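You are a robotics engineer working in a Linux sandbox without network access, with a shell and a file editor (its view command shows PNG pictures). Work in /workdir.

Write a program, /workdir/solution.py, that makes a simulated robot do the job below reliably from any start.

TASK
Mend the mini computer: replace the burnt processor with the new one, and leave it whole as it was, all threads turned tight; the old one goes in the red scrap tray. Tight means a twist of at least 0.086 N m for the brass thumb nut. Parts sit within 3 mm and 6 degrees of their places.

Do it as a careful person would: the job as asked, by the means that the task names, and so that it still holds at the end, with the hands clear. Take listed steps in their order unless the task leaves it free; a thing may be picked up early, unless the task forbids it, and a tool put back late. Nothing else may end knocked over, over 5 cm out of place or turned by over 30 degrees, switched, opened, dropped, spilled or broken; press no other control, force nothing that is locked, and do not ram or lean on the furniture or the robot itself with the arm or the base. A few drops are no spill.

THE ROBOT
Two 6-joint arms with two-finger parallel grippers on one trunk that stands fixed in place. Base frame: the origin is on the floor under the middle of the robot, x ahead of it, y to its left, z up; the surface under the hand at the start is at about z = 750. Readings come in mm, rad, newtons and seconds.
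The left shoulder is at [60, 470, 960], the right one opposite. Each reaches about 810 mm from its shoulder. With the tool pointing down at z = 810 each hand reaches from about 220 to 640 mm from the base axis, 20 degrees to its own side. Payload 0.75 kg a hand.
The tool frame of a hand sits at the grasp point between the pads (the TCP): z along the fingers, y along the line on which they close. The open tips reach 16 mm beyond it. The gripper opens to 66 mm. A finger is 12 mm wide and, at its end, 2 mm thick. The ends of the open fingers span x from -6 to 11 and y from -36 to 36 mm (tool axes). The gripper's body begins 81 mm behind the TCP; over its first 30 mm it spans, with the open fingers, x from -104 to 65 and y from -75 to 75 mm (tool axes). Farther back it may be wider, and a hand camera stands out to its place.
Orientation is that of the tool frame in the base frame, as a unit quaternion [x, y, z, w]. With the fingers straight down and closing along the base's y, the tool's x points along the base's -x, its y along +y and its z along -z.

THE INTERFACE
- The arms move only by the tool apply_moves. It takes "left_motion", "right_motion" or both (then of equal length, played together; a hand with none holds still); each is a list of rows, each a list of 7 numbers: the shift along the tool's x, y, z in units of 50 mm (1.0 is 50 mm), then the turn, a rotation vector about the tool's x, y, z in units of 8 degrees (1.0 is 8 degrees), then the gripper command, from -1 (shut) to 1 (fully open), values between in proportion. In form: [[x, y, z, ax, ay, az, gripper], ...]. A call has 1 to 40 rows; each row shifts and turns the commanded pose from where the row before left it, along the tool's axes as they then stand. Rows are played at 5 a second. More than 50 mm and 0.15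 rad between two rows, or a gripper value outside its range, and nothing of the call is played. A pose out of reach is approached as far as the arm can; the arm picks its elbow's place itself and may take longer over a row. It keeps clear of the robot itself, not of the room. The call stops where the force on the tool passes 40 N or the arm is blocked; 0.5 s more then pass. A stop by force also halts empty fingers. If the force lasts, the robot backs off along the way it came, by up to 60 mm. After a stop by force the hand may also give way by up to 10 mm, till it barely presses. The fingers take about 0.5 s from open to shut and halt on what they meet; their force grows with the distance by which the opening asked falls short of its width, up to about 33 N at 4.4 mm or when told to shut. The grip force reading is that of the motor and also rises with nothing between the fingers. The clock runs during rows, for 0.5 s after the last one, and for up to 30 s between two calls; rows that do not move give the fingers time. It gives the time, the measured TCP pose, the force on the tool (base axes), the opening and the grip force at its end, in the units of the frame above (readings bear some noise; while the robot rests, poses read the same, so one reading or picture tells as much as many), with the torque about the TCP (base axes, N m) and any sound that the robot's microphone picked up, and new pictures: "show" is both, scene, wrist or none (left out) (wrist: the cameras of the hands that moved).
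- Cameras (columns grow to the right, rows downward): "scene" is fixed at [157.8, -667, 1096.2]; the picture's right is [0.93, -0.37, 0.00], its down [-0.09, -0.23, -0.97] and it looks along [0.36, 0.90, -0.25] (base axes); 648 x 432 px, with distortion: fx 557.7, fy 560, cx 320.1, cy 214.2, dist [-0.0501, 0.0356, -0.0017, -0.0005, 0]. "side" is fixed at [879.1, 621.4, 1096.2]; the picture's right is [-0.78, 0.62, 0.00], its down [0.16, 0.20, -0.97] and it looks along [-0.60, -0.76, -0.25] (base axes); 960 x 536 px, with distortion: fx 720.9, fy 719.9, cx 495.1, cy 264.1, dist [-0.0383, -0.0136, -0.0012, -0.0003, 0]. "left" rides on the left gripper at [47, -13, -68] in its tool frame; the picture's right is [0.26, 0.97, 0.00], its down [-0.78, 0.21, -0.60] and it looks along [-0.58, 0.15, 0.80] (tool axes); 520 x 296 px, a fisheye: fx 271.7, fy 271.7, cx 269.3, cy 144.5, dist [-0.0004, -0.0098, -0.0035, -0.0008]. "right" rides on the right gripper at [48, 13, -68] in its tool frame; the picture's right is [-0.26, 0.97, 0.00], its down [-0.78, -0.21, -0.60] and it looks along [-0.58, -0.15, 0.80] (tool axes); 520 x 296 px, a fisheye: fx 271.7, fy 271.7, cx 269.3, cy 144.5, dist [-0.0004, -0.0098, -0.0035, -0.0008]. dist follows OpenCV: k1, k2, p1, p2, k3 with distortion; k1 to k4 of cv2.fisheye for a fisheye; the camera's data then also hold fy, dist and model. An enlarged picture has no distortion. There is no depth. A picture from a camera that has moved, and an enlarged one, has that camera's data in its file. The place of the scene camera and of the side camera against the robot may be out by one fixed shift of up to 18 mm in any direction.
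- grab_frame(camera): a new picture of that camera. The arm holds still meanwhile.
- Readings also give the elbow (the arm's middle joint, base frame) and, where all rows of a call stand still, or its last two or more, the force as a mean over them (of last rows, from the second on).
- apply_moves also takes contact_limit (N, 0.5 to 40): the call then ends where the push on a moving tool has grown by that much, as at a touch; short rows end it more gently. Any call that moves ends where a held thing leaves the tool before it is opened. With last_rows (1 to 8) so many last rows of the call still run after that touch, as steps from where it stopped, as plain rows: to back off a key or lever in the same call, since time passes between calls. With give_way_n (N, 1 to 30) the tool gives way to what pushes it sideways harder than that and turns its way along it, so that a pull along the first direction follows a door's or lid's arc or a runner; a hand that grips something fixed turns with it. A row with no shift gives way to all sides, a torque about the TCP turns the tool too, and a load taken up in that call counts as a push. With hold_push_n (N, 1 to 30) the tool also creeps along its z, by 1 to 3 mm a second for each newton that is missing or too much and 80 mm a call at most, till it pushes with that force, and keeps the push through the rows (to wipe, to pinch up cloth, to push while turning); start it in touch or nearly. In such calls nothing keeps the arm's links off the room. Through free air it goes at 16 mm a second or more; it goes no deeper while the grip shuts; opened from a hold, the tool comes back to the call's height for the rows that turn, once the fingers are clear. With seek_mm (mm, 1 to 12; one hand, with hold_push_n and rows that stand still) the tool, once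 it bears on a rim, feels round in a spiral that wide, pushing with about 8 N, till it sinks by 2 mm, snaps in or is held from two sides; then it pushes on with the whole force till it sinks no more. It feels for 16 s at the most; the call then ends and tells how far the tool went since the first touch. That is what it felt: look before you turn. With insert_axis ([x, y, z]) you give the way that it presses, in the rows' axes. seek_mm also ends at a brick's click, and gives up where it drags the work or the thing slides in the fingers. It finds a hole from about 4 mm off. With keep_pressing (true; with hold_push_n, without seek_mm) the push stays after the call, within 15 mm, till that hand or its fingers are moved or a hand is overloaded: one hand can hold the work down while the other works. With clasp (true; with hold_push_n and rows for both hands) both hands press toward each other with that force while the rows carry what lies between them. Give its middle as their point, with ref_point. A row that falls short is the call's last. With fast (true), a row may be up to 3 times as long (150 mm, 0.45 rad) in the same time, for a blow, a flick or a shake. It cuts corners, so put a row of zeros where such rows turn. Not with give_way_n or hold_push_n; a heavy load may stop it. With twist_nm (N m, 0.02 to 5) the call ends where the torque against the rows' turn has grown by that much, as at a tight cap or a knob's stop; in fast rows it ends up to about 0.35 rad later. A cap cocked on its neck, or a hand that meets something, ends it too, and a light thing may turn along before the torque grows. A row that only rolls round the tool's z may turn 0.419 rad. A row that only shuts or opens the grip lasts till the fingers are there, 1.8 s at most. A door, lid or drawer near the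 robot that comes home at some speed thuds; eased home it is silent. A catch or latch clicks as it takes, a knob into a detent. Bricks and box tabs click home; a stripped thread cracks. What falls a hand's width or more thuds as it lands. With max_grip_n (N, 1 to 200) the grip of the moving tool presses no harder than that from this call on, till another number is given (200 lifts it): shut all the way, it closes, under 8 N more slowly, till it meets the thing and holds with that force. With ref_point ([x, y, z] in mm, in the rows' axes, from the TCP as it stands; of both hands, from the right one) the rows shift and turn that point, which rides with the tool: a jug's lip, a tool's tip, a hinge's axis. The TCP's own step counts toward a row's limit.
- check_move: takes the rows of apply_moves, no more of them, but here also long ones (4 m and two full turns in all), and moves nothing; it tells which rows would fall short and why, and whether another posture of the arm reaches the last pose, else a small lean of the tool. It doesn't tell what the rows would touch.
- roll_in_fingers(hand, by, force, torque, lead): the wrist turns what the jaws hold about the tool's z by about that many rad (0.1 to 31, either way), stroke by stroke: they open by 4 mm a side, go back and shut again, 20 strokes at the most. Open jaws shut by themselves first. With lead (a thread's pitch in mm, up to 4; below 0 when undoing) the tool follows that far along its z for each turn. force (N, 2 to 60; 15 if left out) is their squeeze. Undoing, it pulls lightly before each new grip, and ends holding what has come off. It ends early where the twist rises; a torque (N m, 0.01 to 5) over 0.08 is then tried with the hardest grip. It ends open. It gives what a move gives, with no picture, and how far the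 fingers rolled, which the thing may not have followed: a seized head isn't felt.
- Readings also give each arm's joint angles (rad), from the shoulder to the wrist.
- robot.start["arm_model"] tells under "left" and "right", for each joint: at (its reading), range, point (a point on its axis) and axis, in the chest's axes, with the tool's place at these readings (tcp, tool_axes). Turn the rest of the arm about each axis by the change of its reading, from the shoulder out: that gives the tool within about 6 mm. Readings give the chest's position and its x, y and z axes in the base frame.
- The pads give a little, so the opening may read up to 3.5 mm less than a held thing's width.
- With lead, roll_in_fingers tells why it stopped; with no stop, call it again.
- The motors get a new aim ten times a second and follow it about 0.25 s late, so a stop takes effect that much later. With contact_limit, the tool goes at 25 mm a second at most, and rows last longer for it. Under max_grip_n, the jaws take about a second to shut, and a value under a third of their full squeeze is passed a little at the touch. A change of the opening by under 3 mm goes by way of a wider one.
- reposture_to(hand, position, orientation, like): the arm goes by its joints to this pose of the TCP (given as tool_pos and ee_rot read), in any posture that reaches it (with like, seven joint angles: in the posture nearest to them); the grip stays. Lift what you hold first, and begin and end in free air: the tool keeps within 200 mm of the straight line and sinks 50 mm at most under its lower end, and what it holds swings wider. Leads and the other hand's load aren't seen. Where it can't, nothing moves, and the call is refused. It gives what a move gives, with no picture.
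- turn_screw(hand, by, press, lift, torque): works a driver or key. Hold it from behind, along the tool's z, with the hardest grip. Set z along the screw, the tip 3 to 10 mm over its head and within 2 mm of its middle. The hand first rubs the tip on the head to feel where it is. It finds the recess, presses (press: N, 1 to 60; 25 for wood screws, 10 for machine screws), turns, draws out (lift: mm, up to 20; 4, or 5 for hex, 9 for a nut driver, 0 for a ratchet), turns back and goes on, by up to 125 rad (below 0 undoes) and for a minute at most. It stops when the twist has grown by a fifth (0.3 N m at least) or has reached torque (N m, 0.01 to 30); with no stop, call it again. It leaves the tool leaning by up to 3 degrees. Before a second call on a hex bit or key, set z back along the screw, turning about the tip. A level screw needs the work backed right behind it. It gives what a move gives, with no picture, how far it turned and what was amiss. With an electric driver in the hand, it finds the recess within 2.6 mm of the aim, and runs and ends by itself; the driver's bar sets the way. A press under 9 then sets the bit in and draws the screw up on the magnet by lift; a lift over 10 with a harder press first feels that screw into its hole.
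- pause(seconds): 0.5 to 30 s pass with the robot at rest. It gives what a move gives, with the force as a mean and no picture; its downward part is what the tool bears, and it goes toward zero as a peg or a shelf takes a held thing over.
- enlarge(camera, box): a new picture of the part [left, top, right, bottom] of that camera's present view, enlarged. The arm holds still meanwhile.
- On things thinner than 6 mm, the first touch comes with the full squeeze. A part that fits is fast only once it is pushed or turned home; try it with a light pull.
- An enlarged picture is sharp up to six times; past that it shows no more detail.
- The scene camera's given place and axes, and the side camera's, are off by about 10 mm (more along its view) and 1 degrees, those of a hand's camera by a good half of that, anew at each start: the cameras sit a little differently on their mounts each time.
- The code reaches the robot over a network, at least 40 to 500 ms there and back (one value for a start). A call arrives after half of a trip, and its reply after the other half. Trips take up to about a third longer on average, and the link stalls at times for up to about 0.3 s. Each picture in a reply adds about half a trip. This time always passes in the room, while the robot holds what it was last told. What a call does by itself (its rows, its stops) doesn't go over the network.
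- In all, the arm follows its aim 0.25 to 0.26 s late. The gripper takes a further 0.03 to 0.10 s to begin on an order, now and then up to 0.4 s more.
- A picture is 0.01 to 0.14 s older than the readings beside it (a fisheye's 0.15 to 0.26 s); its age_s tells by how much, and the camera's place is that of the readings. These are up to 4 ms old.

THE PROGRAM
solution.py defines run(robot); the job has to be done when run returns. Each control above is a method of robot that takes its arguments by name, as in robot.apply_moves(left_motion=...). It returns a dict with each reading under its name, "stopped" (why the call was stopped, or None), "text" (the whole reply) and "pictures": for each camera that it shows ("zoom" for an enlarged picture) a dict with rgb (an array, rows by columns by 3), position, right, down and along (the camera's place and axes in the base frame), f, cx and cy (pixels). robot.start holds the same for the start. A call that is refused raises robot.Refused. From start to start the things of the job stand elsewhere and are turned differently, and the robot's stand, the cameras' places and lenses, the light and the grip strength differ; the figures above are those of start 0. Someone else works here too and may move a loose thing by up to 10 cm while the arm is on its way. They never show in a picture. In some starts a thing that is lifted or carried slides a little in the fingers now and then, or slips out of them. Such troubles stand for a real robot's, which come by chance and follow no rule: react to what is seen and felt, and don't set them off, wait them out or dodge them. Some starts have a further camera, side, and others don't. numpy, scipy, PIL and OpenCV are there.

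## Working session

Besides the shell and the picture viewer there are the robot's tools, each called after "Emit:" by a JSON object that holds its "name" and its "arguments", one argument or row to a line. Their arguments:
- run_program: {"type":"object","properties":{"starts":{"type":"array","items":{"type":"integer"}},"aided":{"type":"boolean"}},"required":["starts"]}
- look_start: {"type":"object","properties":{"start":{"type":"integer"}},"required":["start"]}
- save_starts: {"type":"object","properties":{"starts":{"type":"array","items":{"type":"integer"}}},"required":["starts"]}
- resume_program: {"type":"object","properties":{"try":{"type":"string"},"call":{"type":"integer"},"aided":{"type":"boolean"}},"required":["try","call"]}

Start 0 reads:
time_s: 0.0
left_tool_pos: [401.3, 231.8, 1023.5]
left_ee_rot: [0.002, 1.0, 0.005, -0.006]
left_force: [-0.5, -0.1, -0.1]
left_torque: [0.02, -0.02, 0.0]
left_finger_gap: 65.9
left_grasp_force: 0.0
left_joint angles: [0.611, 0.208, 0.0, 1.424, -0.002, 1.527, 0.607]
left_elbow: [159.2, 402.7, 1240.2]
right_tool_pos: [336.6, -105.3, 1043.1]
right_ee_rot: [-0.003, 1.0, -0.006, -0.004]
right_force: [0.0, -0.7, 0.0]
right_torque: [0.02, 0.04, 0.02]
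right_finger_gap: 66.2
right_grasp_force: 0.0
right_joint angles: [0.922, 0.361, 0.0, 1.131, 0.0, 1.665, 0.916]
right_elbow: [155.8, -339.5, 1215.5]
chest position: [-0.1, 0.0, 960.0]
chest axes: [[1.0, 0.0, 0.0], [0.0, 1.0, 0.0], [0.0, 0.0, 1.0]]
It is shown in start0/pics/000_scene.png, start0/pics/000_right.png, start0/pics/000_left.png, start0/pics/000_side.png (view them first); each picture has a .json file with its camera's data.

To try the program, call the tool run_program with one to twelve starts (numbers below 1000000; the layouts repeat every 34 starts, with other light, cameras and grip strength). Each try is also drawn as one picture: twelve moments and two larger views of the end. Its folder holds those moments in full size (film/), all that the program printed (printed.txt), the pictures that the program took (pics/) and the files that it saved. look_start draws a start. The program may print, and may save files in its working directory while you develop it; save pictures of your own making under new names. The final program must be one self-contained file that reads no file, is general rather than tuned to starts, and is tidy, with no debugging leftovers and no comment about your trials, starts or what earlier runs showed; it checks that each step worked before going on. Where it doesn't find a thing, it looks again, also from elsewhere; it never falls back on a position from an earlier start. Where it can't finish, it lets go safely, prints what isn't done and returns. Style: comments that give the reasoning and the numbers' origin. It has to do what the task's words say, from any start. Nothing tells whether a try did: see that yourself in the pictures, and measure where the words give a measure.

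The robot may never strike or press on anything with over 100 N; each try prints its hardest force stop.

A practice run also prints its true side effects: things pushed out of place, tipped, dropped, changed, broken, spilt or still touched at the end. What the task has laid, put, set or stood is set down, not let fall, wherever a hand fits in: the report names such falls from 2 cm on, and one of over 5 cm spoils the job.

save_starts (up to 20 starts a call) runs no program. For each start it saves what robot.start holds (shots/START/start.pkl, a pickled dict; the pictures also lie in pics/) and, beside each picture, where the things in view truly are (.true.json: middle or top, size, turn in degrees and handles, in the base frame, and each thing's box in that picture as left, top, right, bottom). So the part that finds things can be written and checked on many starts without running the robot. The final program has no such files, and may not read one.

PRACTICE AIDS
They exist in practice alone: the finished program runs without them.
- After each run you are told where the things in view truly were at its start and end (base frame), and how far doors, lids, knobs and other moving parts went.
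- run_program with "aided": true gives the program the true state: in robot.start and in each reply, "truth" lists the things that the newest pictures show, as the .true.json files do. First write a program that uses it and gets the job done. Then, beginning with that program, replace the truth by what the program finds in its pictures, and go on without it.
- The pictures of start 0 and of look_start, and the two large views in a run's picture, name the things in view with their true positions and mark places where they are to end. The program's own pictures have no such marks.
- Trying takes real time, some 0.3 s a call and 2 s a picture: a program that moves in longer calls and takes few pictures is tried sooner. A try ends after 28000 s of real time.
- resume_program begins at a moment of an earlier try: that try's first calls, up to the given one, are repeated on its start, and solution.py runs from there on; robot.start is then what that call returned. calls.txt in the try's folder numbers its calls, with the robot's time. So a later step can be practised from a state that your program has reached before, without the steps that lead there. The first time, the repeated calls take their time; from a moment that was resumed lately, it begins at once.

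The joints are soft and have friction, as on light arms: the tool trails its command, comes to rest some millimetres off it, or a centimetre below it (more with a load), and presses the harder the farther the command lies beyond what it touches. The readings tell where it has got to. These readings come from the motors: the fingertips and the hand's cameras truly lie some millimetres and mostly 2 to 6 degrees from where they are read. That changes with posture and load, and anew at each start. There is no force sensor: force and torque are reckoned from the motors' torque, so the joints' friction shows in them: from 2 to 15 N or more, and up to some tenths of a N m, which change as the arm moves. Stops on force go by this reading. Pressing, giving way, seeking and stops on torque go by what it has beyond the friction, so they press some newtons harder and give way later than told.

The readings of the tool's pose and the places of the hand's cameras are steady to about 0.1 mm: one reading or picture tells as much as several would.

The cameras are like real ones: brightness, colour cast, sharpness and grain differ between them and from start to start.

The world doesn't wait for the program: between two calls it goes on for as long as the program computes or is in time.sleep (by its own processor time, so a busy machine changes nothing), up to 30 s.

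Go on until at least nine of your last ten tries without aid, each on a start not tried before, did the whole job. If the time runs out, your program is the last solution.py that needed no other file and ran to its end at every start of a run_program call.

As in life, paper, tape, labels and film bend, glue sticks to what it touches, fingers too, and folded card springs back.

```bash
cd /workdir; ls -laR . | head -50; cat start0/pics/*.json; nproc; free -g; python3 -c "import cv2, numpy, scipy, sys; print(cv2.__version__, numpy.__version__, scipy.__version__, sys.version)"
```

```text
.:
total 16
drwxr-xr-x  4 agent agent 4096 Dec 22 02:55 .
drwxr-xr-x 22 root  root  4096 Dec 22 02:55 ..
drwxr-xr-x  2 agent agent 4096 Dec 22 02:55 pics
drwxr-xr-x  3 agent agent 4096 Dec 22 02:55 start0

./pics:
total 8
drwxr-xr-x 2 agent agent 4096 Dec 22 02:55 .
drwxr-xr-x 4 agent agent 4096 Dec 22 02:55 ..

./start0:
total 12
drwxr-xr-x 3 agent agent 4096 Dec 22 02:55 .
drwxr-xr-x 4 agent agent 4096 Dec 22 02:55 ..
drwxr-xr-x 2 agent agent 4096 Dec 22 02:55 pics

./start0/pics:
total 1468
drwxr-xr-x 2 agent agent   4096 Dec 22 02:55 .
drwxr-xr-x 3 agent agent   4096 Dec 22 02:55 ..
-rw-r--r-- 1 agent agent    275 Jan  1  1970 000_left.json
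-rw-r--r-- 1 agent agent 221434 Jan  1  1970 000_left.png
-rw-r--r-- 1 agent agent    277 Jan  1  1970 000_right.json
-rw-r--r-- 1 agent agent 221076 Jan  1  1970 000_right.png
-rw-r--r-- 1 agent agent    277 Jan  1  1970 000_scene.json
-rw-r--r-- 1 agent agent 399289 Jan  1  1970 000_scene.png
-rw-r--r-- 1 agent agent    277 Jan  1  1970 000_side.json
-rw-r--r-- 1 agent agent 628569 Jan  1  1970 000_side.png
{"position": [354.9, 218.7, 1092.4], "right": [-0.2518, 0.9677, 0.0123], "down": [0.7835, 0.1962, 0.5895], "along": [0.5681, 0.1581, -0.8076], "f": 271.7, "cx": 269.3, "cy": 144.5, "fy": 271.7, "dist": [-0.0004, -0.0098, -0.0035, -0.0008], "model": "fisheye", "age_s": 0.184}{"position": [289.5, -92.3, 1111.2], "right": [0.2524, 0.9675, -0.0155], "down": [0.7817, -0.1945, 0.5925], "along": [0.5703, -0.1617, -0.8054], "f": 271.7, "cx": 269.3, "cy": 144.5, "fy": 271.7, "dist": [-0.0004, -0.0098, -0.0035, -0.0008], "model": "fisheye", "age_s": 0.183}{"position": [157.8, -667.0, 1096.2], "right": [0.9286, -0.3712, 0.0], "down": [-0.0926, -0.2317, -0.9684], "along": [0.3594, 0.8992, -0.2495], "f": 557.7, "cx": 320.1, "cy": 214.2, "fy": 560.0, "dist": [-0.0501, 0.0356, -0.0017, -0.0005, 0], "model": "radial", "age_s": 0.097}{"position": [879.1, 621.4, 1096.2], "right": [-0.7826, 0.6225, 0.0], "down": [0.1564, 0.1966, -0.9679], "along": [-0.6026, -0.7575, -0.2512], "f": 720.9, "cx": 495.1, "cy": 264.1, "fy": 719.9, "dist": [-0.0383, -0.0136, -0.0012, -0.0003, 0], "model": "radial", "age_s": 0.066}2
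               total        used        free      shared  buff/cache   available
Mem:               3           0           3           0           0           3
Swap:              0           0           0
4.12.0 2.3.5 1.16.1 3.13.15 (main, Aug  5 2026, 12:25:43) [GCC 15.3.0]
```

View /workdir/start0/pics/000_scene.png

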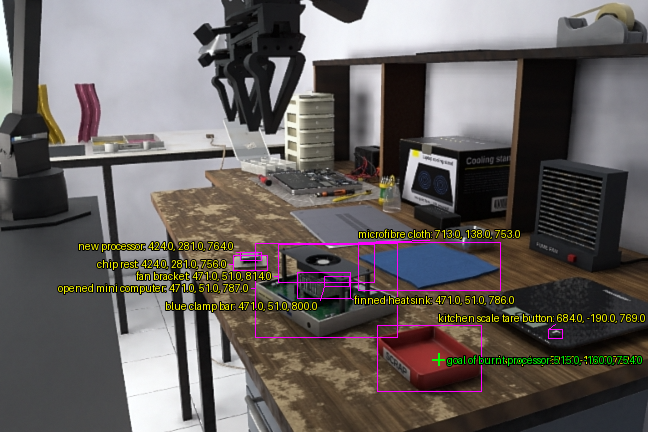

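View /workdir/start0/pics/000_right.png

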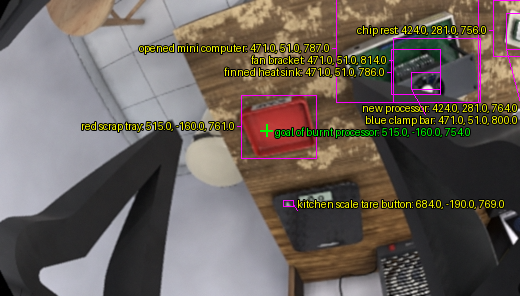

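View /workdir/start0/pics/000_left.png

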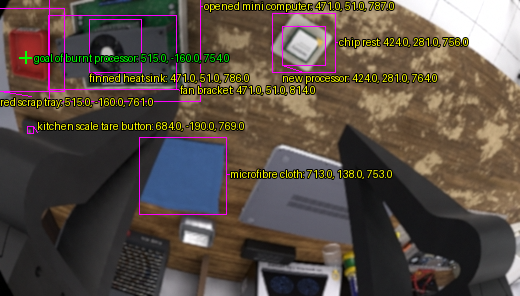

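View /workdir/start0/pics/000_side.png

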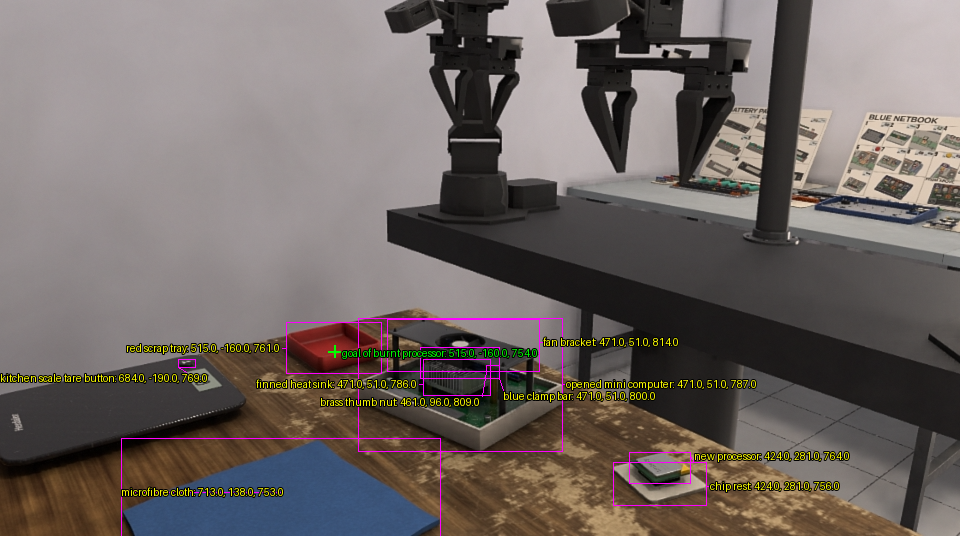

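Emit:
{"name": "save_starts", "arguments": {
  "starts": [0,1,2,3,4,5,6,7,8,9,10,11,12,13,14,15,16,17,18,19]
}}

```text
shots/0: start.pkl, pics/000_scene.true.json, pics/000_right.true.json, pics/000_left.true.json, pics/000_side.true.json
shots/1: start.pkl, pics/000_scene.true.json, pics/000_right.true.json, pics/000_left.true.json, pics/000_side.true.json
shots/2: start.pkl, pics/000_scene.true.json, pics/000_right.true.json, pics/000_left.true.json, pics/000_side.true.json
shots/3: start.pkl, pics/000_scene.true.json, pics/000_right.true.json, pics/000_left.true.json, pics/000_side.true.json
shots/4: start.pkl, pics/000_scene.true.json, pics/000_right.true.json, pics/000_left.true.json, pics/000_side.true.json
shots/5: start.pkl, pics/000_scene.true.json, pics/000_right.true.json, pics/000_left.true.json, pics/000_side.true.json
shots/6: start.pkl, pics/000_scene.true.json, pics/000_right.true.json, pics/000_left.true.json, pics/000_side.true.json
shots/7: start.pkl, pics/000_scene.true.json, pics/000_right.true.json, pics/000_left.true.json, pics/000_side.true.json
shots/8: start.pkl, pics/000_scene.true.json, pics/000_right.true.json, pics/000_left.true.json, pics/000_side.true.json
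shots/9: start.pkl, pics/000_scene.true.json, pics/000_right.true.json, pics/000_left.true.json, pics/000_side.true.json
shots/10: start.pkl, pics/000_scene.true.json, pics/000_right.true.json, pics/000_left.true.json, pics/000_side.true.json
shots/11: start.pkl, pics/000_scene.true.json, pics/000_right.true.json, pics/000_left.true.json, pics/000_side.true.json
shots/12: start.pkl, pics/000_scene.true.json, pics/000_right.true.json, pics/000_left.true.json, pics/000_side.true.json
shots/13: start.pkl, pics/000_scene.true.json, pics/000_right.true.json, pics/000_left.true.json, pics/000_side.true.json
shots/14: start.pkl, pics/000_scene.true.json, pics/000_right.true.json, pics/000_left.true.json, pics/000_side.true.json
shots/15: start.pkl, pics/000_scene.true.json, pics/000_right.true.json, pics/000_left.true.json, pics/000_side.true.json
shots/16: start.pkl, pics/000_scene.true.json, pics/000_right.true.json, pics/000_left.true.json, pics/000_side.true.json
shots/17: start.pkl, pics/000_scene.true.json, pics/000_right.true.json, pics/000_left.true.json, pics/000_side.true.json
shots/18: start.pkl, pics/000_scene.true.json, pics/000_right.true.json, pics/000_left.true.json, pics/000_side.true.json
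shots/19: start.pkl, pics/000_scene.true.json, pics/000_right.true.json, pics/000_left.true.json, pics/000_side.true.json
```

Emit:
{"name": "save_starts", "arguments": {
  "starts": [20,21,22,23,24,25,26,27,28,29,30,31,32,33,34,35,36,37,38,39]
}}

```text
shots/20: start.pkl, pics/000_scene.true.json, pics/000_right.true.json, pics/000_left.true.json, pics/000_side.true.json
shots/21: start.pkl, pics/000_scene.true.json, pics/000_right.true.json, pics/000_left.true.json, pics/000_side.true.json
shots/22: start.pkl, pics/000_scene.true.json, pics/000_right.true.json, pics/000_left.true.json, pics/000_side.true.json
shots/23: start.pkl, pics/000_scene.true.json, pics/000_right.true.json, pics/000_left.true.json, pics/000_side.true.json
shots/24: start.pkl, pics/000_scene.true.json, pics/000_right.true.json, pics/000_left.true.json, pics/000_side.true.json
shots/25: start.pkl, pics/000_scene.true.json, pics/000_right.true.json, pics/000_left.true.json, pics/000_side.true.json
shots/26: start.pkl, pics/000_scene.true.json, pics/000_right.true.json, pics/000_left.true.json, pics/000_side.true.json
shots/27: start.pkl, pics/000_scene.true.json, pics/000_right.true.json, pics/000_left.true.json, pics/000_side.true.json
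shots/28: start.pkl, pics/000_scene.true.json, pics/000_right.true.json, pics/000_left.true.json, pics/000_side.true.json
shots/29: start.pkl, pics/000_scene.true.json, pics/000_right.true.json, pics/000_left.true.json, pics/000_side.true.json
shots/30: start.pkl, pics/000_scene.true.json, pics/000_right.true.json, pics/000_left.true.json, pics/000_side.true.json
shots/31: start.pkl, pics/000_scene.true.json, pics/000_right.true.json, pics/000_left.true.json, pics/000_side.true.json
shots/32: start.pkl, pics/000_scene.true.json, pics/000_right.true.json, pics/000_left.true.json, pics/000_side.true.json
shots/33: start.pkl, pics/000_scene.true.json, pics/000_right.true.json, pics/000_left.true.json, pics/000_side.true.json
shots/34: start.pkl, pics/000_scene.true.json, pics/000_right.true.json, pics/000_left.true.json, pics/000_side.true.json
shots/35: start.pkl, pics/000_scene.true.json, pics/000_right.true.json, pics/000_left.true.json, pics/000_side.true.json
shots/36: start.pkl, pics/000_scene.true.json, pics/000_right.true.json, pics/000_left.true.json, pics/000_side.true.json
shots/37: start.pkl, pics/000_scene.true.json, pics/000_right.true.json, pics/000_left.true.json, pics/000_side.true.json
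shots/38: start.pkl, pics/000_scene.true.json, pics/000_right.true.json, pics/000_left.true.json, pics/000_side.true.json
shots/39: start.pkl, pics/000_scene.true.json, pics/000_right.true.json, pics/000_left.true.json, pics/000_side.true.json
```

```bash
cd /workdir; ls -R shots/0; cat shots/0/pics/000_side.true.json; echo; python3 -c "
import pickle
s=pickle.load(open('shots/0/start.pkl','rb'))
for k,v in s.items():
    if k=='pictures':
        for c,p in v.items():
            print(c,{a:(b if a!='rgb' else b.shape) for a,b in p.items()})
    else: print(k,v)
"
```

```text
shots/0:
pics
start.pkl

shots/0/pics:
000_left.json
000_left.png
000_left.true.json
000_right.json
000_right.png
000_right.true.json
000_scene.json
000_scene.png
000_scene.true.json
000_side.json
000_side.png
000_side.true.json
{"time_s": 0.0, "things": [{"name": "opened mini computer", "centre": [471.0, 51.0, 787.0], "size": [170.0, 136.0, 75.0], "yaw": -78.0, "tilt": 0, "foot_top_z": [750.0, 825.0], "box": [358, 318, 562, 451]}, {"name": "new processor", "centre": [424.0, 281.0, 764.0], "size": [38.0, 38.0, 4.0], "yaw": -105.0, "tilt": 0, "foot_top_z": [762.0, 766.0], "box": [629, 452, 690, 483]}, {"name": "finned heat sink", "centre": [471.0, 51.0, 786.0], "size": [56.0, 56.0, 22.0], "yaw": -78.0, "tilt": 0, "foot_top_z": [775.0, 797.0], "box": [423, 359, 490, 395]}, {"name": "blue clamp bar", "centre": [471.0, 51.0, 800.0], "size": [108.0, 12.0, 6.0], "yaw": -78.0, "tilt": 0, "foot_top_z": [797.0, 803.0], "box": [420, 347, 499, 378]}, {"name": "brass thumb nut", "centre": [461.0, 96.0, 809.0], "size": [18.0, 17.0, 12.0], "yaw": -78.0, "tilt": 0, "foot_top_z": [803.0, 815.0], "box": [486, 365, 499, 371]}, {"name": "fan bracket", "centre": [471.0, 51.0, 814.0], "size": [162.0, 57.0, 15.0], "yaw":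 -78.0, "tilt": 0, "foot_top_z": [807.0, 821.0], "box": [387, 319, 539, 371]}, {"name": "red scrap tray", "top": [515.0, -160.0, 754.0], "size": [88.0, 74.0], "yaw": -90.0}, {"name": "chip rest", "centre": [424.0, 281.0, 756.0], "size": [60.0, 60.0, 12.0], "yaw": -105.0, "tilt": 0, "foot_top_z": [750.0, 762.0], "box": [613, 462, 706, 505]}, {"name": "red scrap tray", "centre": [515.0, -160.0, 761.0], "size": [100.0, 85.0, 22.0], "yaw": -90.0, "tilt": 0, "foot_top_z": [750.0, 772.0], "box": [286, 322, 381, 373]}, {"name": "microfibre cloth", "centre": [713.0, 138.0, 753.0], "corners": [[808.0, 60.0, 753.0], [789.0, 236.0, 753.0], [612.0, 218.0, 753.0], [632.0, 42.0, 753.0]], "top_z": 755.0, "box": [121, 438, 440, 550]}, {"name": "kitchen scale tare button", "centre": [684.0, -190.0, 769.0], "handles": [[684.0, -190.0, 771.0]], "moves": "slides", "axis": [0.0, 0.0, -1.0], "now": -0.0, "shut_open": [0.0, 2.0], "box": [178, 359, 195, 367]}]}
stopped None
text time_s: 0.0
left_tool_pos: [401.3, 231.8, 1023.5]
left_ee_rot: [0.002, 1.0, 0.005, -0.006]
left_force: [-0.5, -0.1, -0.1]
left_torque: [0.02, -0.02, 0.0]
left_finger_gap: 65.9
left_grasp_force: 0.0
left_joint angles: [0.611, 0.208, 0.0, 1.424, -0.002, 1.527, 0.607]
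left_elbow: [159.2, 402.7, 1240.2]
right_tool_pos: [336.6, -105.3, 1043.1]
right_ee_rot: [-0.003, 1.0, -0.006, -0.004]
right_force: [0.0, -0.7, 0.0]
right_torque: [0.02, 0.04, 0.02]
right_finger_gap: 66.2
right_grasp_force: 0.0
right_joint angles: [0.922, 0.361, 0.0, 1.131, 0.0, 1.665, 0.916]
right_elbow: [155.8, -339.5, 1215.5]
chest position: [-0.1, 0.0, 960.0]
chest axes: [[1.0, 0.0, 0.0], [0.0, 1.0, 0.0], [0.0, 0.0, 1.0]]
time_s 0.0
left_tool_pos [401.3, 231.8, 1023.5]
left_ee_rot [0.002, 1.0, 0.005, -0.006]
left_force [-0.5, -0.1, -0.1]
left_torque [0.02, -0.02, 0.0]
left_finger_gap 65.9
left_grasp_force 0.0
left_joint angles [0.611, 0.208, 0.0, 1.424, -0.002, 1.527, 0.607]
left_elbow [159.2, 402.7, 1240.2]
right_tool_pos [336.6, -105.3, 1043.1]
right_ee_rot [-0.003, 1.0, -0.006, -0.004]
right_force [0.0, -0.7, 0.0]
right_torque [0.02, 0.04, 0.02]
right_finger_gap 66.2
right_grasp_force 0.0
right_joint angles [0.922, 0.361, 0.0, 1.131, 0.0, 1.665, 0.916]
right_elbow [155.8, -339.5, 1215.5]
chest position [-0.1, 0.0, 960.0]
chest axes [[1.0, 0.0, 0.0], [0.0, 1.0, 0.0], [0.0, 0.0, 1.0]]
scene {'position': array([ 157.8, -667. , 1096.2]), 'right': array([ 0.9286, -0.3712,  0.    ]), 'down': array([-0.0926, -0.2317, -0.9684]), 'along': array([ 0.3594,  0.8992, -0.2495]), 'f': 557.7, 'cx': 320.1, 'cy': 214.2, 'fy': 560.0, 'dist': array([-0.0501,  0.0356, -0.0017, -0.0005,  0.    ]), 'model': 'radial', 'age_s': 0.097, 'rgb': (432, 648, 3)}
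right {'position': array([ 289.5,  -92.3, 1111.2]), 'right': array([ 0.2524,  0.9675, -0.0155]), 'down': array([ 0.7817, -0.1945,  0.5925]), 'along': array([ 0.5703, -0.1617, -0.8054]), 'f': 271.7, 'cx': 269.3, 'cy': 144.5, 'fy': 271.7, 'dist': array([-0.0004, -0.0098, -0.0035, -0.0008]), 'model': 'fisheye', 'age_s': 0.183, 'rgb': (296, 520, 3)}
left {'position': array([ 354.9,  218.7, 1092.4]), 'right': array([-0.2518,  0.9677,  0.0123]), 'down': array([0.7835, 0.1962, 0.5895]), 'along': array([ 0.5681,  0.1581, -0.8076]), 'f': 271.7, 'cx': 269.3, 'cy': 144.5, 'fy': 271.7, 'dist': array([-0.0004, -0.0098, -0.0035, -0.0008]), 'model': 'fisheye', 'age_s': 0.184, 'rgb': (296, 520, 3)}
side {'position': array([ 879.1,  621.4, 1096.2]), 'right': array([-0.7826,  0.6225,  0.    ]), 'down': array([ 0.1564,  0.1966, -0.9679]), 'along': array([-0.6026, -0.7575, -0.2512]), 'f': 720.9, 'cx': 495.1, 'cy': 264.1, 'fy': 719.9, 'dist': array([-0.0383, -0.0136, -0.0012, -0.0003,  0.    ]), 'model': 'radial', 'age_s': 0.066, 'rgb': (536, 960, 3)}
arm_model {'left': {'at': [0.61034, 0.20769, 0.0, 1.42349, -0.00087, 1.52716, 0.6065], 'range': [[-3.05433, 3.05433], [-1.81514, 1.22173], [0.0, 0.0], [0.03491, 3.10669], [-3.05433, 3.05433], [-1.8326, 2.19911], [-3.05433, 3.05433]], 'point': [[60.0, 470.0, -48.0], [60.0, 470.0, 0.0], [60.0, 470.0, 0.0], [158.4, 401.2, 281.3], [322.0, 286.7, 269.2], [403.8, 229.5, 263.2], [402.5, 230.6, 158.4]], 'axis': [[0.0, 0.0, -1.0], [0.5731, 0.8195, 0.0], [0.0, 0.0, 0.0], [0.5731, 0.8195, 0.0], [-0.818, 0.572, 0.0604], [0.5731, 0.8195, 0.0009], [0.0131, -0.0103, 0.9999]], 'slides': [False, False, False, False, False, False, False], 'tcp': [401.3, 231.6, 63.4], 'tool_axes': [[-0.9999, 0.003, 0.0124], [0.0031, 0.9999, 0.0103], [-0.0123, 0.0103, -0.9999]]},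 'right': {'at': [0.92188, 0.36198, 0.0, 1.13132, 0.00017, 1.66487, 0.91612], 'range': [[-3.05433, 3.05433], [-1.81514, 1.22173], [0.0, 0.0], [0.03491, 3.10669], [-3.05433, 3.05433], [-1.8326, 2.19911], [-3.05433, 3.05433]], 'point': [[60.0, -470.0, -48.1], [60.0, -470.0, 0.0], [60.0, -470.0, 0.0], [157.9, -341.0, 259.5], [278.3, -182.1, 275.0], [338.6, -102.7, 282.7], [337.5, -104.0, 178.0]], 'axis': [[0.0, 0.0, 1.0], [-0.7968, 0.6043, 0.0], [0.0, 0.0, 0.0], [-0.7968, 0.6043, 0.0], [0.6025, 0.7944, 0.0775], [-0.7968, 0.6043, 0.0002], [-0.0101, -0.0131, -0.9999]], 'slides': [False, False, False, False, False, False, False], 'tcp': [336.7, -105.3, 83.0], 'tool_axes': [[-0.9999, -0.005, 0.0094], [-0.0051, 0.9999, -0.013], [-0.0093, -0.0131, -0.9999]]}}
```

```bash
cd /workdir; cat > /tmp/ls.py <<'E'
import json,glob,pickle,os
import numpy as np
for i in range(40):
    T={}
    for f in glob.glob(f'shots/{i}/pics/*.true.json'):
        for t in json.load(open(f))['things']:
            if 'centre' in t: T[t['name']]=t
    s=pickle.load(open(f'shots/{i}/start.pkl','rb'))
    def p(n):
        t=T.get(n)
        if not t: return 'none'
        return '(%4d %4d %4d y%4d)'%(*t['centre'],t.get('yaw',0))
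    print(i,'pc',p('opened mini computer'),'nut',p('brass thumb nut'),'new',p('new processor'),'rest',p('chip rest'),'tray',p('red scrap tray'),list(s['pictures']), 'L',s['left_tool_pos'],'R',s['right_tool_pos'])
    print('     ',[ (n,t.get('size')) for n,t in T.items() if n not in ('red scrap tray','chip rest')])
E
python3 /tmp/ls.py
```

```text
0 pc ( 471   51  787 y -78) nut ( 461   96  809 y -78) new ( 424  281  764 y-105) rest ( 424  281  756 y-105) tray ( 515 -160  761 y -90) ['scene', 'right', 'left', 'side'] L [401.3, 231.8, 1023.5] R [336.6, -105.3, 1043.1]
      [('opened mini computer', [170.0, 136.0, 75.0]), ('new processor', [38.0, 38.0, 4.0]), ('finned heat sink', [56.0, 56.0, 22.0]), ('blue clamp bar', [108.0, 12.0, 6.0]), ('brass thumb nut', [18.0, 17.0, 12.0]), ('fan bracket', [162.0, 57.0, 15.0]), ('microfibre cloth', None), ('kitchen scale tare button', None)]
1 pc ( 419  -42  787 y-133) nut ( 450   -8  809 y-133) new ( 385  161  764 y-116) rest ( 385  161  756 y-116) tray ( 465 -260  761 y -90) ['scene', 'right', 'left', 'side'] L [345.8, 69.4, 1021.3] R [385.9, -298.6, 1086.7]
      [('opened mini computer', [170.0, 136.0, 75.0]), ('new processor', [38.0, 38.0, 4.0]), ('finned heat sink', [56.0, 56.0, 22.0]), ('blue clamp bar', [108.0, 12.0, 6.0]), ('brass thumb nut', [18.0, 17.0, 12.0]), ('fan bracket', [162.0, 57.0, 15.0]), ('kitchen scale tare button', None), ('microfibre cloth', None)]
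2 pc ( 469   30  787 y-108) nut ( 455  -14  809 y-108) new ( 400  189  764 y -74) rest ( 400  189  756 y -74) tray ( 465 -210  761 y -90) ['scene', 'right', 'left', 'side'] L [328.6, 128.5, 1008.7] R [269.8, -99.7, 1071.3]
      [('opened mini computer', [170.0, 136.0, 75.0]), ('new processor', [38.0, 38.0, 4.0]), ('finned heat sink', [56.0, 56.0, 22.0]), ('blue clamp bar', [108.0, 12.0, 6.0]), ('brass thumb nut', [18.0, 17.0, 12.0]), ('fan bracket', [162.0, 57.0, 15.0]), ('microfibre cloth', None)]
3 pc ( 452   75  787 y-149) nut ( 413   51  809 y-149) new ( 406  260  764 y -79) rest ( 406  260  756 y -79) tray ( 465 -160  761 y -90) ['scene', 'right', 'left', 'side'] L [259.6, 127.8, 1090.0] R [337.5, -100.8, 973.2]
      [('opened mini computer', [170.0, 136.0, 75.0]), ('new processor', [38.0, 38.0, 4.0]), ('finned heat sink', [56.0, 56.0, 22.0]), ('blue clamp bar', [108.0, 12.0, 6.0]), ('brass thumb nut', [18.0, 17.0, 12.0]), ('fan bracket', [162.0, 57.0, 15.0]), ('kitchen scale tare button', None), ('tools drawer', None), ('kitchen scale', [170.0, 220.0, 18.0])]
4 pc ( 425  152  787 y -79) nut none new ( 322  311  764 y-119) rest ( 322  311  756 y-119) tray ( 415  -60  761 y -90) ['scene', 'right', 'left', 'side'] L [367.8, 304.8, 1034.3] R [352.2, -14.9, 971.9]
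      [('opened mini computer', [170.0, 136.0, 75.0]), ('new processor', [38.0, 38.0, 4.0]), ('finned heat sink', [56.0, 56.0, 22.0]), ('blue clamp bar', [108.0, 12.0, 6.0]), ('fan bracket', [162.0, 57.0, 15.0]), ('kitchen scale tare button', None), ('microfibre cloth', None), ('kitchen scale', [170.0, 220.0, 18.0]), ('laptop bottom cover', [309.0, 217.0, 4.0])]
5 pc ( 451  179  787 y -99) nut ( 444  134  809 y -99) new ( 391  360  764 y -91) rest ( 391  360  756 y -91) tray ( 465  -60  761 y -90) ['scene', 'right', 'left', 'side'] L [330.7, 339.3, 1036.8] R [352.3, 0.9, 971.4]
      [('opened mini computer', [170.0, 136.0, 75.0]), ('new processor', [38.0, 38.0, 4.0]), ('finned heat sink', [56.0, 56.0, 22.0]), ('blue clamp bar', [108.0, 12.0, 6.0]), ('brass thumb nut', [18.0, 17.0, 12.0]), ('fan bracket', [162.0, 57.0, 15.0]), ('kitchen scale tare button', None), ('kitchen scale', [170.0, 220.0, 18.0]), ('microfibre cloth', None)]
6 pc ( 441   93  787 y-103) nut none new ( 391  302  764 y -92) rest ( 391  302  756 y -92) tray ( 465 -110  761 y -90) ['scene', 'right', 'left', 'side'] L [314.7, 161.9, 1065.7] R [283.5, -52.4, 1052.6]
      [('opened mini computer', [170.0, 136.0, 75.0]), ('new processor', [38.0, 38.0, 4.0]), ('finned heat sink', [56.0, 56.0, 22.0]), ('blue clamp bar', [108.0, 12.0, 6.0]), ('fan bracket', [162.0, 57.0, 15.0])]
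7 pc ( 461   72  787 y -98) nut none new ( 492  271  764 y -58) rest ( 492  271  756 y -58) tray ( 515 -160  761 y -90) ['scene', 'right', 'left', 'side'] L [308.1, 173.5, 1077.2] R [328.9, -127.0, 1057.0]
      [('opened mini computer', [170.0, 136.0, 75.0]), ('new processor', [38.0, 38.0, 4.0]), ('finned heat sink', [56.0, 56.0, 22.0]), ('blue clamp bar', [108.0, 12.0, 6.0]), ('fan bracket', [162.0, 57.0, 15.0])]
8 pc ( 459  -49  787 y -64) nut ( 479  -91  809 y -64) new ( 451  173  764 y -83) rest ( 451  173  756 y -83) tray ( 515 -260  761 y -90) ['scene', 'right', 'left', 'side'] L [345.9, 65.3, 1035.6] R [465.9, -318.9, 994.2]
      [('opened mini computer', [170.0, 136.0, 75.0]), ('new processor', [38.0, 38.0, 4.0]), ('finned heat sink', [56.0, 56.0, 22.0]), ('blue clamp bar', [108.0, 12.0, 6.0]), ('brass thumb nut', [18.0, 17.0, 12.0]), ('fan bracket', [162.0, 57.0, 15.0]), ('kitchen scale tare button', None), ('kitchen scale', [170.0, 220.0, 18.0])]
9 pc ( 329  122  787 y -91) nut none new ( 470  255  764 y -84) rest ( 470  255  756 y -84) tray ( 415 -110  761 y -90) ['scene', 'right', 'left', 'side'] L [372.5, 345.8, 1016.2] R [350.5, -37.4, 1013.2]
      [('opened mini computer', [170.0, 136.0, 75.0]), ('new processor', [38.0, 38.0, 4.0]), ('finned heat sink', [56.0, 56.0, 22.0]), ('blue clamp bar', [108.0, 12.0, 6.0]), ('fan bracket', [162.0, 57.0, 15.0]), ('kitchen scale tare button', None), ('laptop bottom cover', [309.0, 217.0, 4.0]), ('microfibre cloth', None), ('kitchen scale', [170.0, 220.0, 18.0])]
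10 pc ( 333   13  787 y -91) nut ( 334   59  809 y -91) new ( 381  189  764 y-109) rest ( 381  189  756 y-109) tray ( 396 -162  761 y-174) ['scene', 'right', 'left', 'side'] L [321.5, 145.6, 1011.6] R [369.4, -194.0, 1023.9]
      [('opened mini computer', [170.0, 136.0, 75.0]), ('new processor', [38.0, 38.0, 4.0]), ('finned heat sink', [56.0, 56.0, 22.0]), ('blue clamp bar', [108.0, 12.0, 6.0]), ('brass thumb nut', [18.0, 17.0, 12.0]), ('fan bracket', [162.0, 57.0, 15.0]), ('kitchen scale tare button', None), ('kitchen scale', [170.0, 220.0, 18.0]), ('microfibre cloth', None), ('laptop bottom cover', [309.0, 217.0, 4.0])]
11 pc ( 430   44  787 y -79) nut none new ( 453  220  764 y-105) rest ( 453  220  756 y-105) tray ( 515 -210  761 y -90) ['scene', 'right', 'left', 'side'] L [388.3, 151.7, 973.1] R [265.6, -113.2, 1075.5]
      [('opened mini computer', [170.0, 136.0, 75.0]), ('new processor', [38.0, 38.0, 4.0]), ('finned heat sink', [56.0, 56.0, 22.0]), ('blue clamp bar', [108.0, 12.0, 6.0]), ('fan bracket', [162.0, 57.0, 15.0]), ('microfibre cloth', None)]
12 pc ( 416   42  787 y -60) nut none new ( 457  217  764 y-101) rest ( 457  217  756 y-101) tray ( 465 -160  761 y -90) ['scene', 'right', 'left', 'side'] L [387.7, 152.2, 973.2] R [319.4, -150.3, 1028.8]
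      [('opened mini computer', [170.0, 136.0, 75.0]), ('new processor', [38.0, 38.0, 4.0]), ('finned heat sink', [56.0, 56.0, 22.0]), ('blue clamp bar', [108.0, 12.0, 6.0]), ('fan bracket', [162.0, 57.0, 15.0]), ('microfibre cloth', None), ('kitchen scale tare button', None)]
13 pc ( 374  102  787 y -87) nut none new ( 400  277  764 y-118) rest ( 400  277  756 y-118) tray ( 378  -58  761 y-179) ['scene', 'right', 'left', 'side'] L [301.0, 185.8, 1084.3] R [350.9, -36.2, 1005.4]
      [('opened mini computer', [170.0, 136.0, 75.0]), ('new processor', [38.0, 38.0, 4.0]), ('finned heat sink', [56.0, 56.0, 22.0]), ('blue clamp bar', [108.0, 12.0, 6.0]), ('fan bracket', [162.0, 57.0, 15.0]), ('kitchen scale tare button', None), ('microfibre cloth', None), ('kitchen scale', [170.0, 220.0, 18.0])]
14 pc ( 470   63  787 y-106) nut none new ( 412  211  764 y -94) rest ( 412  211  756 y -94) tray ( 465 -160  761 y -90) ['scene', 'right', 'left', 'side'] L [380.6, 170.0, 973.4] R [337.1, -100.6, 973.6]
      [('opened mini computer', [170.0, 136.0, 75.0]), ('new processor', [38.0, 38.0, 4.0]), ('finned heat sink', [56.0, 56.0, 22.0]), ('blue clamp bar', [108.0, 12.0, 6.0]), ('fan bracket', [162.0, 57.0, 15.0]), ('microfibre cloth', None), ('kitchen scale tare button', None), ('kitchen scale', [170.0, 220.0, 18.0]), ('laptop bottom cover', [309.0, 217.0, 4.0])]
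15 pc ( 475  -61  787 y -96) nut none new ( 414  175  764 y-121) rest ( 414  175  756 y-121) tray ( 515 -260  761 y -90) ['scene', 'right', 'left', 'side'] L [345.2, 70.4, 992.9] R [307.8, -173.2, 1054.2]
      [('opened mini computer', [170.0, 136.0, 75.0]), ('new processor', [38.0, 38.0, 4.0]), ('finned heat sink', [56.0, 56.0, 22.0]), ('blue clamp bar', [108.0, 12.0, 6.0]), ('fan bracket', [162.0, 57.0, 15.0]), ('microfibre cloth', None)]
16 pc ( 426   27  787 y -85) nut none new ( 377  222  764 y -60) rest ( 377  222  756 y -60) tray ( 465 -160  761 y -90) ['scene', 'right', 'left', 'side'] L [311.4, 166.2, 1079.9] R [368.5, -195.5, 1032.8]
      [('opened mini computer', [170.0, 136.0, 75.0]), ('new processor', [38.0, 38.0, 4.0]), ('finned heat sink', [56.0, 56.0, 22.0]), ('blue clamp bar', [108.0, 12.0, 6.0]), ('fan bracket', [162.0, 57.0, 15.0]), ('kitchen scale tare button', None)]
17 pc ( 468  -84  787 y-108) nut none new ( 384  156  764 y-120) rest ( 384  156  756 y-120) tray ( 465 -260  761 y -90) ['scene', 'right', 'left', 'side'] L [285.9, 34.6, 1041.7] R [416.7, -246.0, 1019.7]
      [('opened mini computer', [170.0, 136.0, 75.0]), ('new processor', [38.0, 38.0, 4.0]), ('finned heat sink', [56.0, 56.0, 22.0]), ('blue clamp bar', [108.0, 12.0, 6.0]), ('fan bracket', [162.0, 57.0, 15.0]), ('kitchen scale tare button', None), ('kitchen scale', [170.0, 220.0, 18.0])]
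18 pc ( 505   96  787 y-123) nut none new ( 488  270  764 y-109) rest ( 488  270  756 y-109) tray ( 515 -110  761 y -90) ['scene', 'right', 'left', 'side'] L [354.9, 220.5, 1007.3] R [337.0, -102.4, 973.1]
      [('opened mini computer', [170.0, 136.0, 75.0]), ('new processor', [38.0, 38.0, 4.0]), ('finned heat sink', [56.0, 56.0, 22.0]), ('blue clamp bar', [108.0, 12.0, 6.0]), ('fan bracket', [162.0, 57.0, 15.0]), ('kitchen scale tare button', None), ('microfibre cloth', None)]
19 pc ( 505  -80  787 y -58) nut ( 530 -119  809 y -58) new ( 492  168  764 y -55) rest ( 492  168  756 y -55) tray ( 515 -260  761 y -90) ['scene', 'right', 'left', 'side'] L [341.2, 86.8, 973.3] R [354.9, -291.1, 1001.6]
      [('opened mini computer', [170.0, 136.0, 75.0]), ('new processor', [38.0, 38.0, 4.0]), ('finned heat sink', [56.0, 56.0, 22.0]), ('blue clamp bar', [108.0, 12.0, 6.0]), ('brass thumb nut', [18.0, 17.0, 12.0]), ('fan bracket', [162.0, 57.0, 15.0]), ('kitchen scale tare button', None), ('microfibre cloth', None)]
20 pc ( 479  132  787 y-138) nut none new ( 431  337  764 y-118) rest ( 431  337  756 y-118) tray ( 515 -110  761 y -90) ['scene', 'right', 'left', 'side'] L [308.0, 173.8, 1081.0] R [345.4, -68.6, 972.5]
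      [('opened mini computer', [170.0, 136.0, 75.0]), ('new processor', [38.0, 38.0, 4.0]), ('finned heat sink', [56.0, 56.0, 22.0]), ('blue clamp bar', [108.0, 12.0, 6.0]), ('fan bracket', [162.0, 57.0, 15.0]), ('kitchen scale tare button', None)]
21 pc ( 444  108  787 y-101) nut none new ( 422  342  764 y-102) rest ( 422  342  756 y-102) tray ( 465 -110  761 y -90) ['scene', 'right', 'left', 'side'] L [312.2, 165.2, 1050.9] R [345.3, -69.9, 972.4]
      [('opened mini computer', [170.0, 136.0, 75.0]), ('new processor', [38.0, 38.0, 4.0]), ('finned heat sink', [56.0, 56.0, 22.0]), ('blue clamp bar', [108.0, 12.0, 6.0]), ('fan bracket', [162.0, 57.0, 15.0]), ('kitchen scale tare button', None), ('kitchen scale', [170.0, 220.0, 18.0])]
22 pc ( 465   97  787 y -65) nut ( 484   55  809 y -65) new ( 449  253  764 y -93) rest ( 449  253  756 y -93) tray ( 515 -110  761 y -90) ['scene', 'right', 'left', 'side'] L [344.2, 237.1, 1075.0] R [345.6, -70.6, 1038.8]
      [('opened mini computer', [170.0, 136.0, 75.0]), ('new processor', [38.0, 38.0, 4.0]), ('finned heat sink', [56.0, 56.0, 22.0]), ('blue clamp bar', [108.0, 12.0, 6.0]), ('brass thumb nut', [18.0, 17.0, 12.0]), ('fan bracket', [162.0, 57.0, 15.0]), ('kitchen scale tare button', None)]
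23 pc ( 484  129  787 y -61) nut ( 462  170  809 y -61) new ( 420  314  764 y-119) rest ( 420  314  756 y-119) tray ( 515 -110  761 y -90) ['scene', 'right', 'left', 'side'] L [308.0, 173.7, 1074.0] R [342.1, -82.8, 973.0]
      [('opened mini computer', [170.0, 136.0, 75.0]), ('new processor', [38.0, 38.0, 4.0]), ('finned heat sink', [56.0, 56.0, 22.0]), ('blue clamp bar', [108.0, 12.0, 6.0]), ('brass thumb nut', [18.0, 17.0, 12.0]), ('fan bracket', [162.0, 57.0, 15.0]), ('kitchen scale tare button', None), ('marker pen', [135.0, 20.0, 18.0])]
24 pc ( 393   19  787 y-101) nut none new ( 411  213  764 y-105) rest ( 411  213  756 y-105) tray ( 415 -210  761 y -90) ['scene', 'right', 'left', 'side'] L [267.1, 110.5, 1067.6] R [367.9, -197.4, 1038.0]
      [('opened mini computer', [170.0, 136.0, 75.0]), ('new processor', [38.0, 38.0, 4.0]), ('finned heat sink', [56.0, 56.0, 22.0]), ('blue clamp bar', [108.0, 12.0, 6.0]), ('fan bracket', [162.0, 57.0, 15.0]), ('kitchen scale tare button', None), ('kitchen scale', [170.0, 220.0, 18.0])]
25 pc ( 400  -73  787 y-115) nut none new ( 398  119  764 y -75) rest ( 398  119  756 y -75) tray ( 415 -260  761 y -90) ['scene', 'right', 'left', 'side'] L [339.5, 94.0, 973.1] R [295.6, -193.9, 1104.5]
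      [('opened mini computer', [170.0, 136.0, 75.0]), ('new processor', [38.0, 38.0, 4.0]), ('finned heat sink', [56.0, 56.0, 22.0]), ('blue clamp bar', [108.0, 12.0, 6.0]), ('fan bracket', [162.0, 57.0, 15.0]), ('microfibre cloth', None), ('laptop bottom cover', [309.0, 217.0, 4.0])]
26 pc ( 399  137  787 y-132) nut ( 368  103  809 y-132) new ( 360  342  764 y -79) rest ( 360  342  756 y -79) tray ( 415 -110  761 y -90) ['scene', 'right', 'left', 'side'] L [338.7, 245.3, 1085.1] R [350.0, -39.1, 972.2]
      [('opened mini computer', [170.0, 136.0, 75.0]), ('new processor', [38.0, 38.0, 4.0]), ('finned heat sink', [56.0, 56.0, 22.0]), ('blue clamp bar', [108.0, 12.0, 6.0]), ('brass thumb nut', [18.0, 17.0, 12.0]), ('fan bracket', [162.0, 57.0, 15.0]), ('kitchen scale tare button', None), ('kitchen scale', [170.0, 220.0, 18.0]), ('microfibre cloth', None)]
27 pc ( 430  134  787 y -85) nut ( 426  180  809 y -85) new ( 437  284  764 y -94) rest ( 437  284  756 y -94) tray ( 415 -110  761 y -90) ['scene', 'right', 'left', 'side'] L [316.4, 274.0, 1069.6] R [348.8, -45.2, 972.2]
      [('opened mini computer', [170.0, 136.0, 75.0]), ('new processor', [38.0, 38.0, 4.0]), ('finned heat sink', [56.0, 56.0, 22.0]), ('blue clamp bar', [108.0, 12.0, 6.0]), ('brass thumb nut', [18.0, 17.0, 12.0]), ('fan bracket', [162.0, 57.0, 15.0]), ('kitchen scale tare button', None), ('kitchen scale', [170.0, 220.0, 18.0]), ('microfibre cloth', None)]
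28 pc ( 450   44  787 y-100) nut none new ( 415  252  764 y -90) rest ( 415  252  756 y -90) tray ( 465 -160  761 y -90) ['scene', 'right', 'left', 'side'] L [319.2, 151.7, 1054.5] R [375.6, -180.6, 997.4]
      [('opened mini computer', [170.0, 136.0, 75.0]), ('new processor', [38.0, 38.0, 4.0]), ('finned heat sink', [56.0, 56.0, 22.0]), ('blue clamp bar', [108.0, 12.0, 6.0]), ('fan bracket', [162.0, 57.0, 15.0]), ('kitchen scale tare button', None), ('kitchen scale', [170.0, 220.0, 18.0])]
29 pc ( 416  131  787 y -84) nut none new ( 313  366  764 y -79) rest ( 313  366  756 y -79) tray ( 415  -60  761 y -90) ['scene', 'right', 'left', 'side'] L [442.7, 324.3, 1017.3] R [350.6, -33.9, 971.8]
      [('opened mini computer', [170.0, 136.0, 75.0]), ('new processor', [38.0, 38.0, 4.0]), ('finned heat sink', [56.0, 56.0, 22.0]), ('blue clamp bar', [108.0, 12.0, 6.0]), ('fan bracket', [162.0, 57.0, 15.0]), ('kitchen scale tare button', None), ('microfibre cloth', None), ('kitchen scale', [170.0, 220.0, 18.0]), ('laptop bottom cover', [309.0, 217.0, 4.0]), ('steel screw dish', [75.0, 75.0, 30.0])]
30 pc ( 468   41  787 y -72) nut none new ( 434  248  764 y-119) rest ( 434  248  756 y-119) tray ( 515 -160  761 y -90) ['scene', 'right', 'left', 'side'] L [314.5, 160.6, 1051.5] R [324.0, -139.2, 995.9]
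      [('opened mini computer', [170.0, 136.0, 75.0]), ('new processor', [38.0, 38.0, 4.0]), ('finned heat sink', [56.0, 56.0, 22.0]), ('blue clamp bar', [108.0, 12.0, 6.0]), ('fan bracket', [162.0, 57.0, 15.0]), ('kitchen scale tare button', None)]
31 pc ( 410  211  787 y -91) nut none new ( 569  204  764 y-106) rest ( 569  204  756 y-106) tray ( 433   13  761 y  40) ['scene', 'right', 'left', 'side'] L [342.0, 363.1, 1006.1] R [287.2, 24.9, 971.8]
      [('opened mini computer', [170.0, 136.0, 75.0]), ('new processor', [38.0, 38.0, 4.0]), ('finned heat sink', [56.0, 56.0, 22.0]), ('blue clamp bar', [108.0, 12.0, 6.0]), ('fan bracket', [162.0, 57.0, 15.0])]
32 pc ( 361   10  787 y-125) nut ( 334  -28  809 y-125) new ( 381  189  764 y-107) rest ( 381  189  756 y-107) tray ( 415 -210  761 y -90) ['scene', 'right', 'left', 'side'] L [324.8, 138.3, 1023.2] R [270.1, -102.8, 1069.1]
      [('opened mini computer', [170.0, 136.0, 75.0]), ('new processor', [38.0, 38.0, 4.0]), ('finned heat sink', [56.0, 56.0, 22.0]), ('blue clamp bar', [108.0, 12.0, 6.0]), ('brass thumb nut', [18.0, 17.0, 12.0]), ('fan bracket', [162.0, 57.0, 15.0]), ('microfibre cloth', None)]
33 pc ( 383  124  787 y -66) nut none new ( 319  329  764 y -94) rest ( 319  329  756 y -94) tray ( 415  -60  761 y -90) ['scene', 'right', 'left', 'side'] L [448.7, 340.8, 1044.8] R [350.4, -42.1, 1011.7]
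      [('opened mini computer', [170.0, 136.0, 75.0]), ('new processor', [38.0, 38.0, 4.0]), ('finned heat sink', [56.0, 56.0, 22.0]), ('blue clamp bar', [108.0, 12.0, 6.0]), ('fan bracket', [162.0, 57.0, 15.0]), ('kitchen scale tare button', None), ('microfibre cloth', None), ('laptop bottom cover', [309.0, 217.0, 4.0]), ('kitchen scale', [170.0, 220.0, 18.0]), ('steel screw dish', [75.0, 75.0, 30.0])]
34 pc ( 471   51  787 y -78) nut none new ( 424  281  764 y-105) rest ( 424  281  756 y-105) tray ( 515 -160  761 y -90) ['scene', 'right', 'left', 'side'] L [378.1, 176.2, 973.9] R [383.4, -162.9, 973.8]
      [('opened mini computer', [170.0, 136.0, 75.0]), ('new processor', [38.0, 38.0, 4.0]), ('finned heat sink', [56.0, 56.0, 22.0]), ('blue clamp bar', [108.0, 12.0, 6.0]), ('fan bracket', [162.0, 57.0, 15.0]), ('kitchen scale tare button', None), ('microfibre cloth', None), ('kitchen scale', [170.0, 220.0, 18.0])]
35 pc ( 419  -42  787 y-133) nut none new ( 385  161  764 y-116) rest ( 385  161  756 y-116) tray ( 465 -260  761 y -90) ['scene', 'right', 'left', 'side'] L [340.4, 94.6, 1027.5] R [358.1, -214.4, 1025.8]
      [('opened mini computer', [170.0, 136.0, 75.0]), ('new processor', [38.0, 38.0, 4.0]), ('finned heat sink', [56.0, 56.0, 22.0]), ('blue clamp bar', [108.0, 12.0, 6.0]), ('fan bracket', [162.0, 57.0, 15.0]), ('kitchen scale tare button', None), ('microfibre cloth', None), ('kitchen scale', [170.0, 220.0, 18.0])]
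36 pc ( 469   30  787 y-108) nut ( 483   74  809 y-108) new ( 400  189  764 y -74) rest ( 400  189  756 y -74) tray ( 465 -210  761 y -90) ['scene', 'right', 'left', 'side'] L [311.8, 166.8, 1084.2] R [378.9, -171.7, 973.4]
      [('opened mini computer', [170.0, 136.0, 75.0]), ('new processor', [38.0, 38.0, 4.0]), ('finned heat sink', [56.0, 56.0, 22.0]), ('blue clamp bar', [108.0, 12.0, 6.0]), ('brass thumb nut', [18.0, 17.0, 12.0]), ('fan bracket', [162.0, 57.0, 15.0]), ('kitchen scale tare button', None), ('kitchen scale', [170.0, 220.0, 18.0]), ('tools drawer', None), ('microfibre cloth', None)]
37 pc ( 452   75  787 y-149) nut none new ( 406  260  764 y -79) rest ( 406  260  756 y -79) tray ( 465 -160  761 y -90) ['scene', 'right', 'left', 'side'] L [351.1, 226.6, 1049.2] R [330.5, -122.1, 1000.6]
      [('opened mini computer', [170.0, 136.0, 75.0]), ('new processor', [38.0, 38.0, 4.0]), ('finned heat sink', [56.0, 56.0, 22.0]), ('blue clamp bar', [108.0, 12.0, 6.0]), ('fan bracket', [162.0, 57.0, 15.0]), ('kitchen scale tare button', None), ('microfibre cloth', None)]
38 pc ( 425  152  787 y -79) nut ( 416  197  809 y -79) new ( 322  311  764 y-119) rest ( 322  311  756 y-119) tray ( 415  -60  761 y -90) ['scene', 'right', 'left', 'side'] L [415.5, 403.4, 1099.6] R [350.4, -37.8, 1006.2]
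      [('opened mini computer', [170.0, 136.0, 75.0]), ('new processor', [38.0, 38.0, 4.0]), ('finned heat sink', [56.0, 56.0, 22.0]), ('blue clamp bar', [108.0, 12.0, 6.0]), ('brass thumb nut', [18.0, 17.0, 12.0]), ('fan bracket', [162.0, 57.0, 15.0]), ('kitchen scale tare button', None), ('kitchen scale', [170.0, 220.0, 18.0]), ('laptop bottom cover', [309.0, 217.0, 4.0]), ('microfibre cloth', None)]
39 pc ( 451  179  787 y -99) nut ( 458  224  809 y -99) new ( 391  360  764 y -91) rest ( 391  360  756 y -91) tray ( 465  -60  761 y -90) ['scene', 'right', 'left', 'side'] L [318.9, 270.8, 1097.9] R [352.1, -8.6, 971.6]
      [('opened mini computer', [170.0, 136.0, 75.0]), ('new processor', [38.0, 38.0, 4.0]), ('finned heat sink', [56.0, 56.0, 22.0]), ('blue clamp bar', [108.0, 12.0, 6.0]), ('brass thumb nut', [18.0, 17.0, 12.0]), ('fan bracket', [162.0, 57.0, 15.0]), ('kitchen scale tare button', None), ('kitchen scale', [170.0, 220.0, 18.0]), ('tools drawer', None)]
```

```bash
cd /workdir; cat > solution.py <<'E'
import numpy as np, pickle, json
from PIL import Image
def run(robot):
    s=robot.start
    print(json.dumps(s.get('truth'))[:6000])
    print([m for m in dir(robot) if not m.startswith('_')])
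    T={t['name']:t for t in s['truth']} if isinstance(s['truth'],list) else None
    for cam,box in [('side',[370,300,570,460]),('side',[400,310,540,400]),('side',[600,430,720,520]),('scene',[245,235,405,345]),('scene',[270,238,380,310]),('left',[40,0,200,110]),('right',[330,0,490,110]),('left',[260,0,350,80])]:
        r=robot.enlarge(camera=cam,box=box)
        print(r['text'])
        print({k:(v if k!='rgb' else v.shape) for k,v in r['pictures']['zoom'].items()}, list(r.keys()))
E
```

```text
(no output)
```

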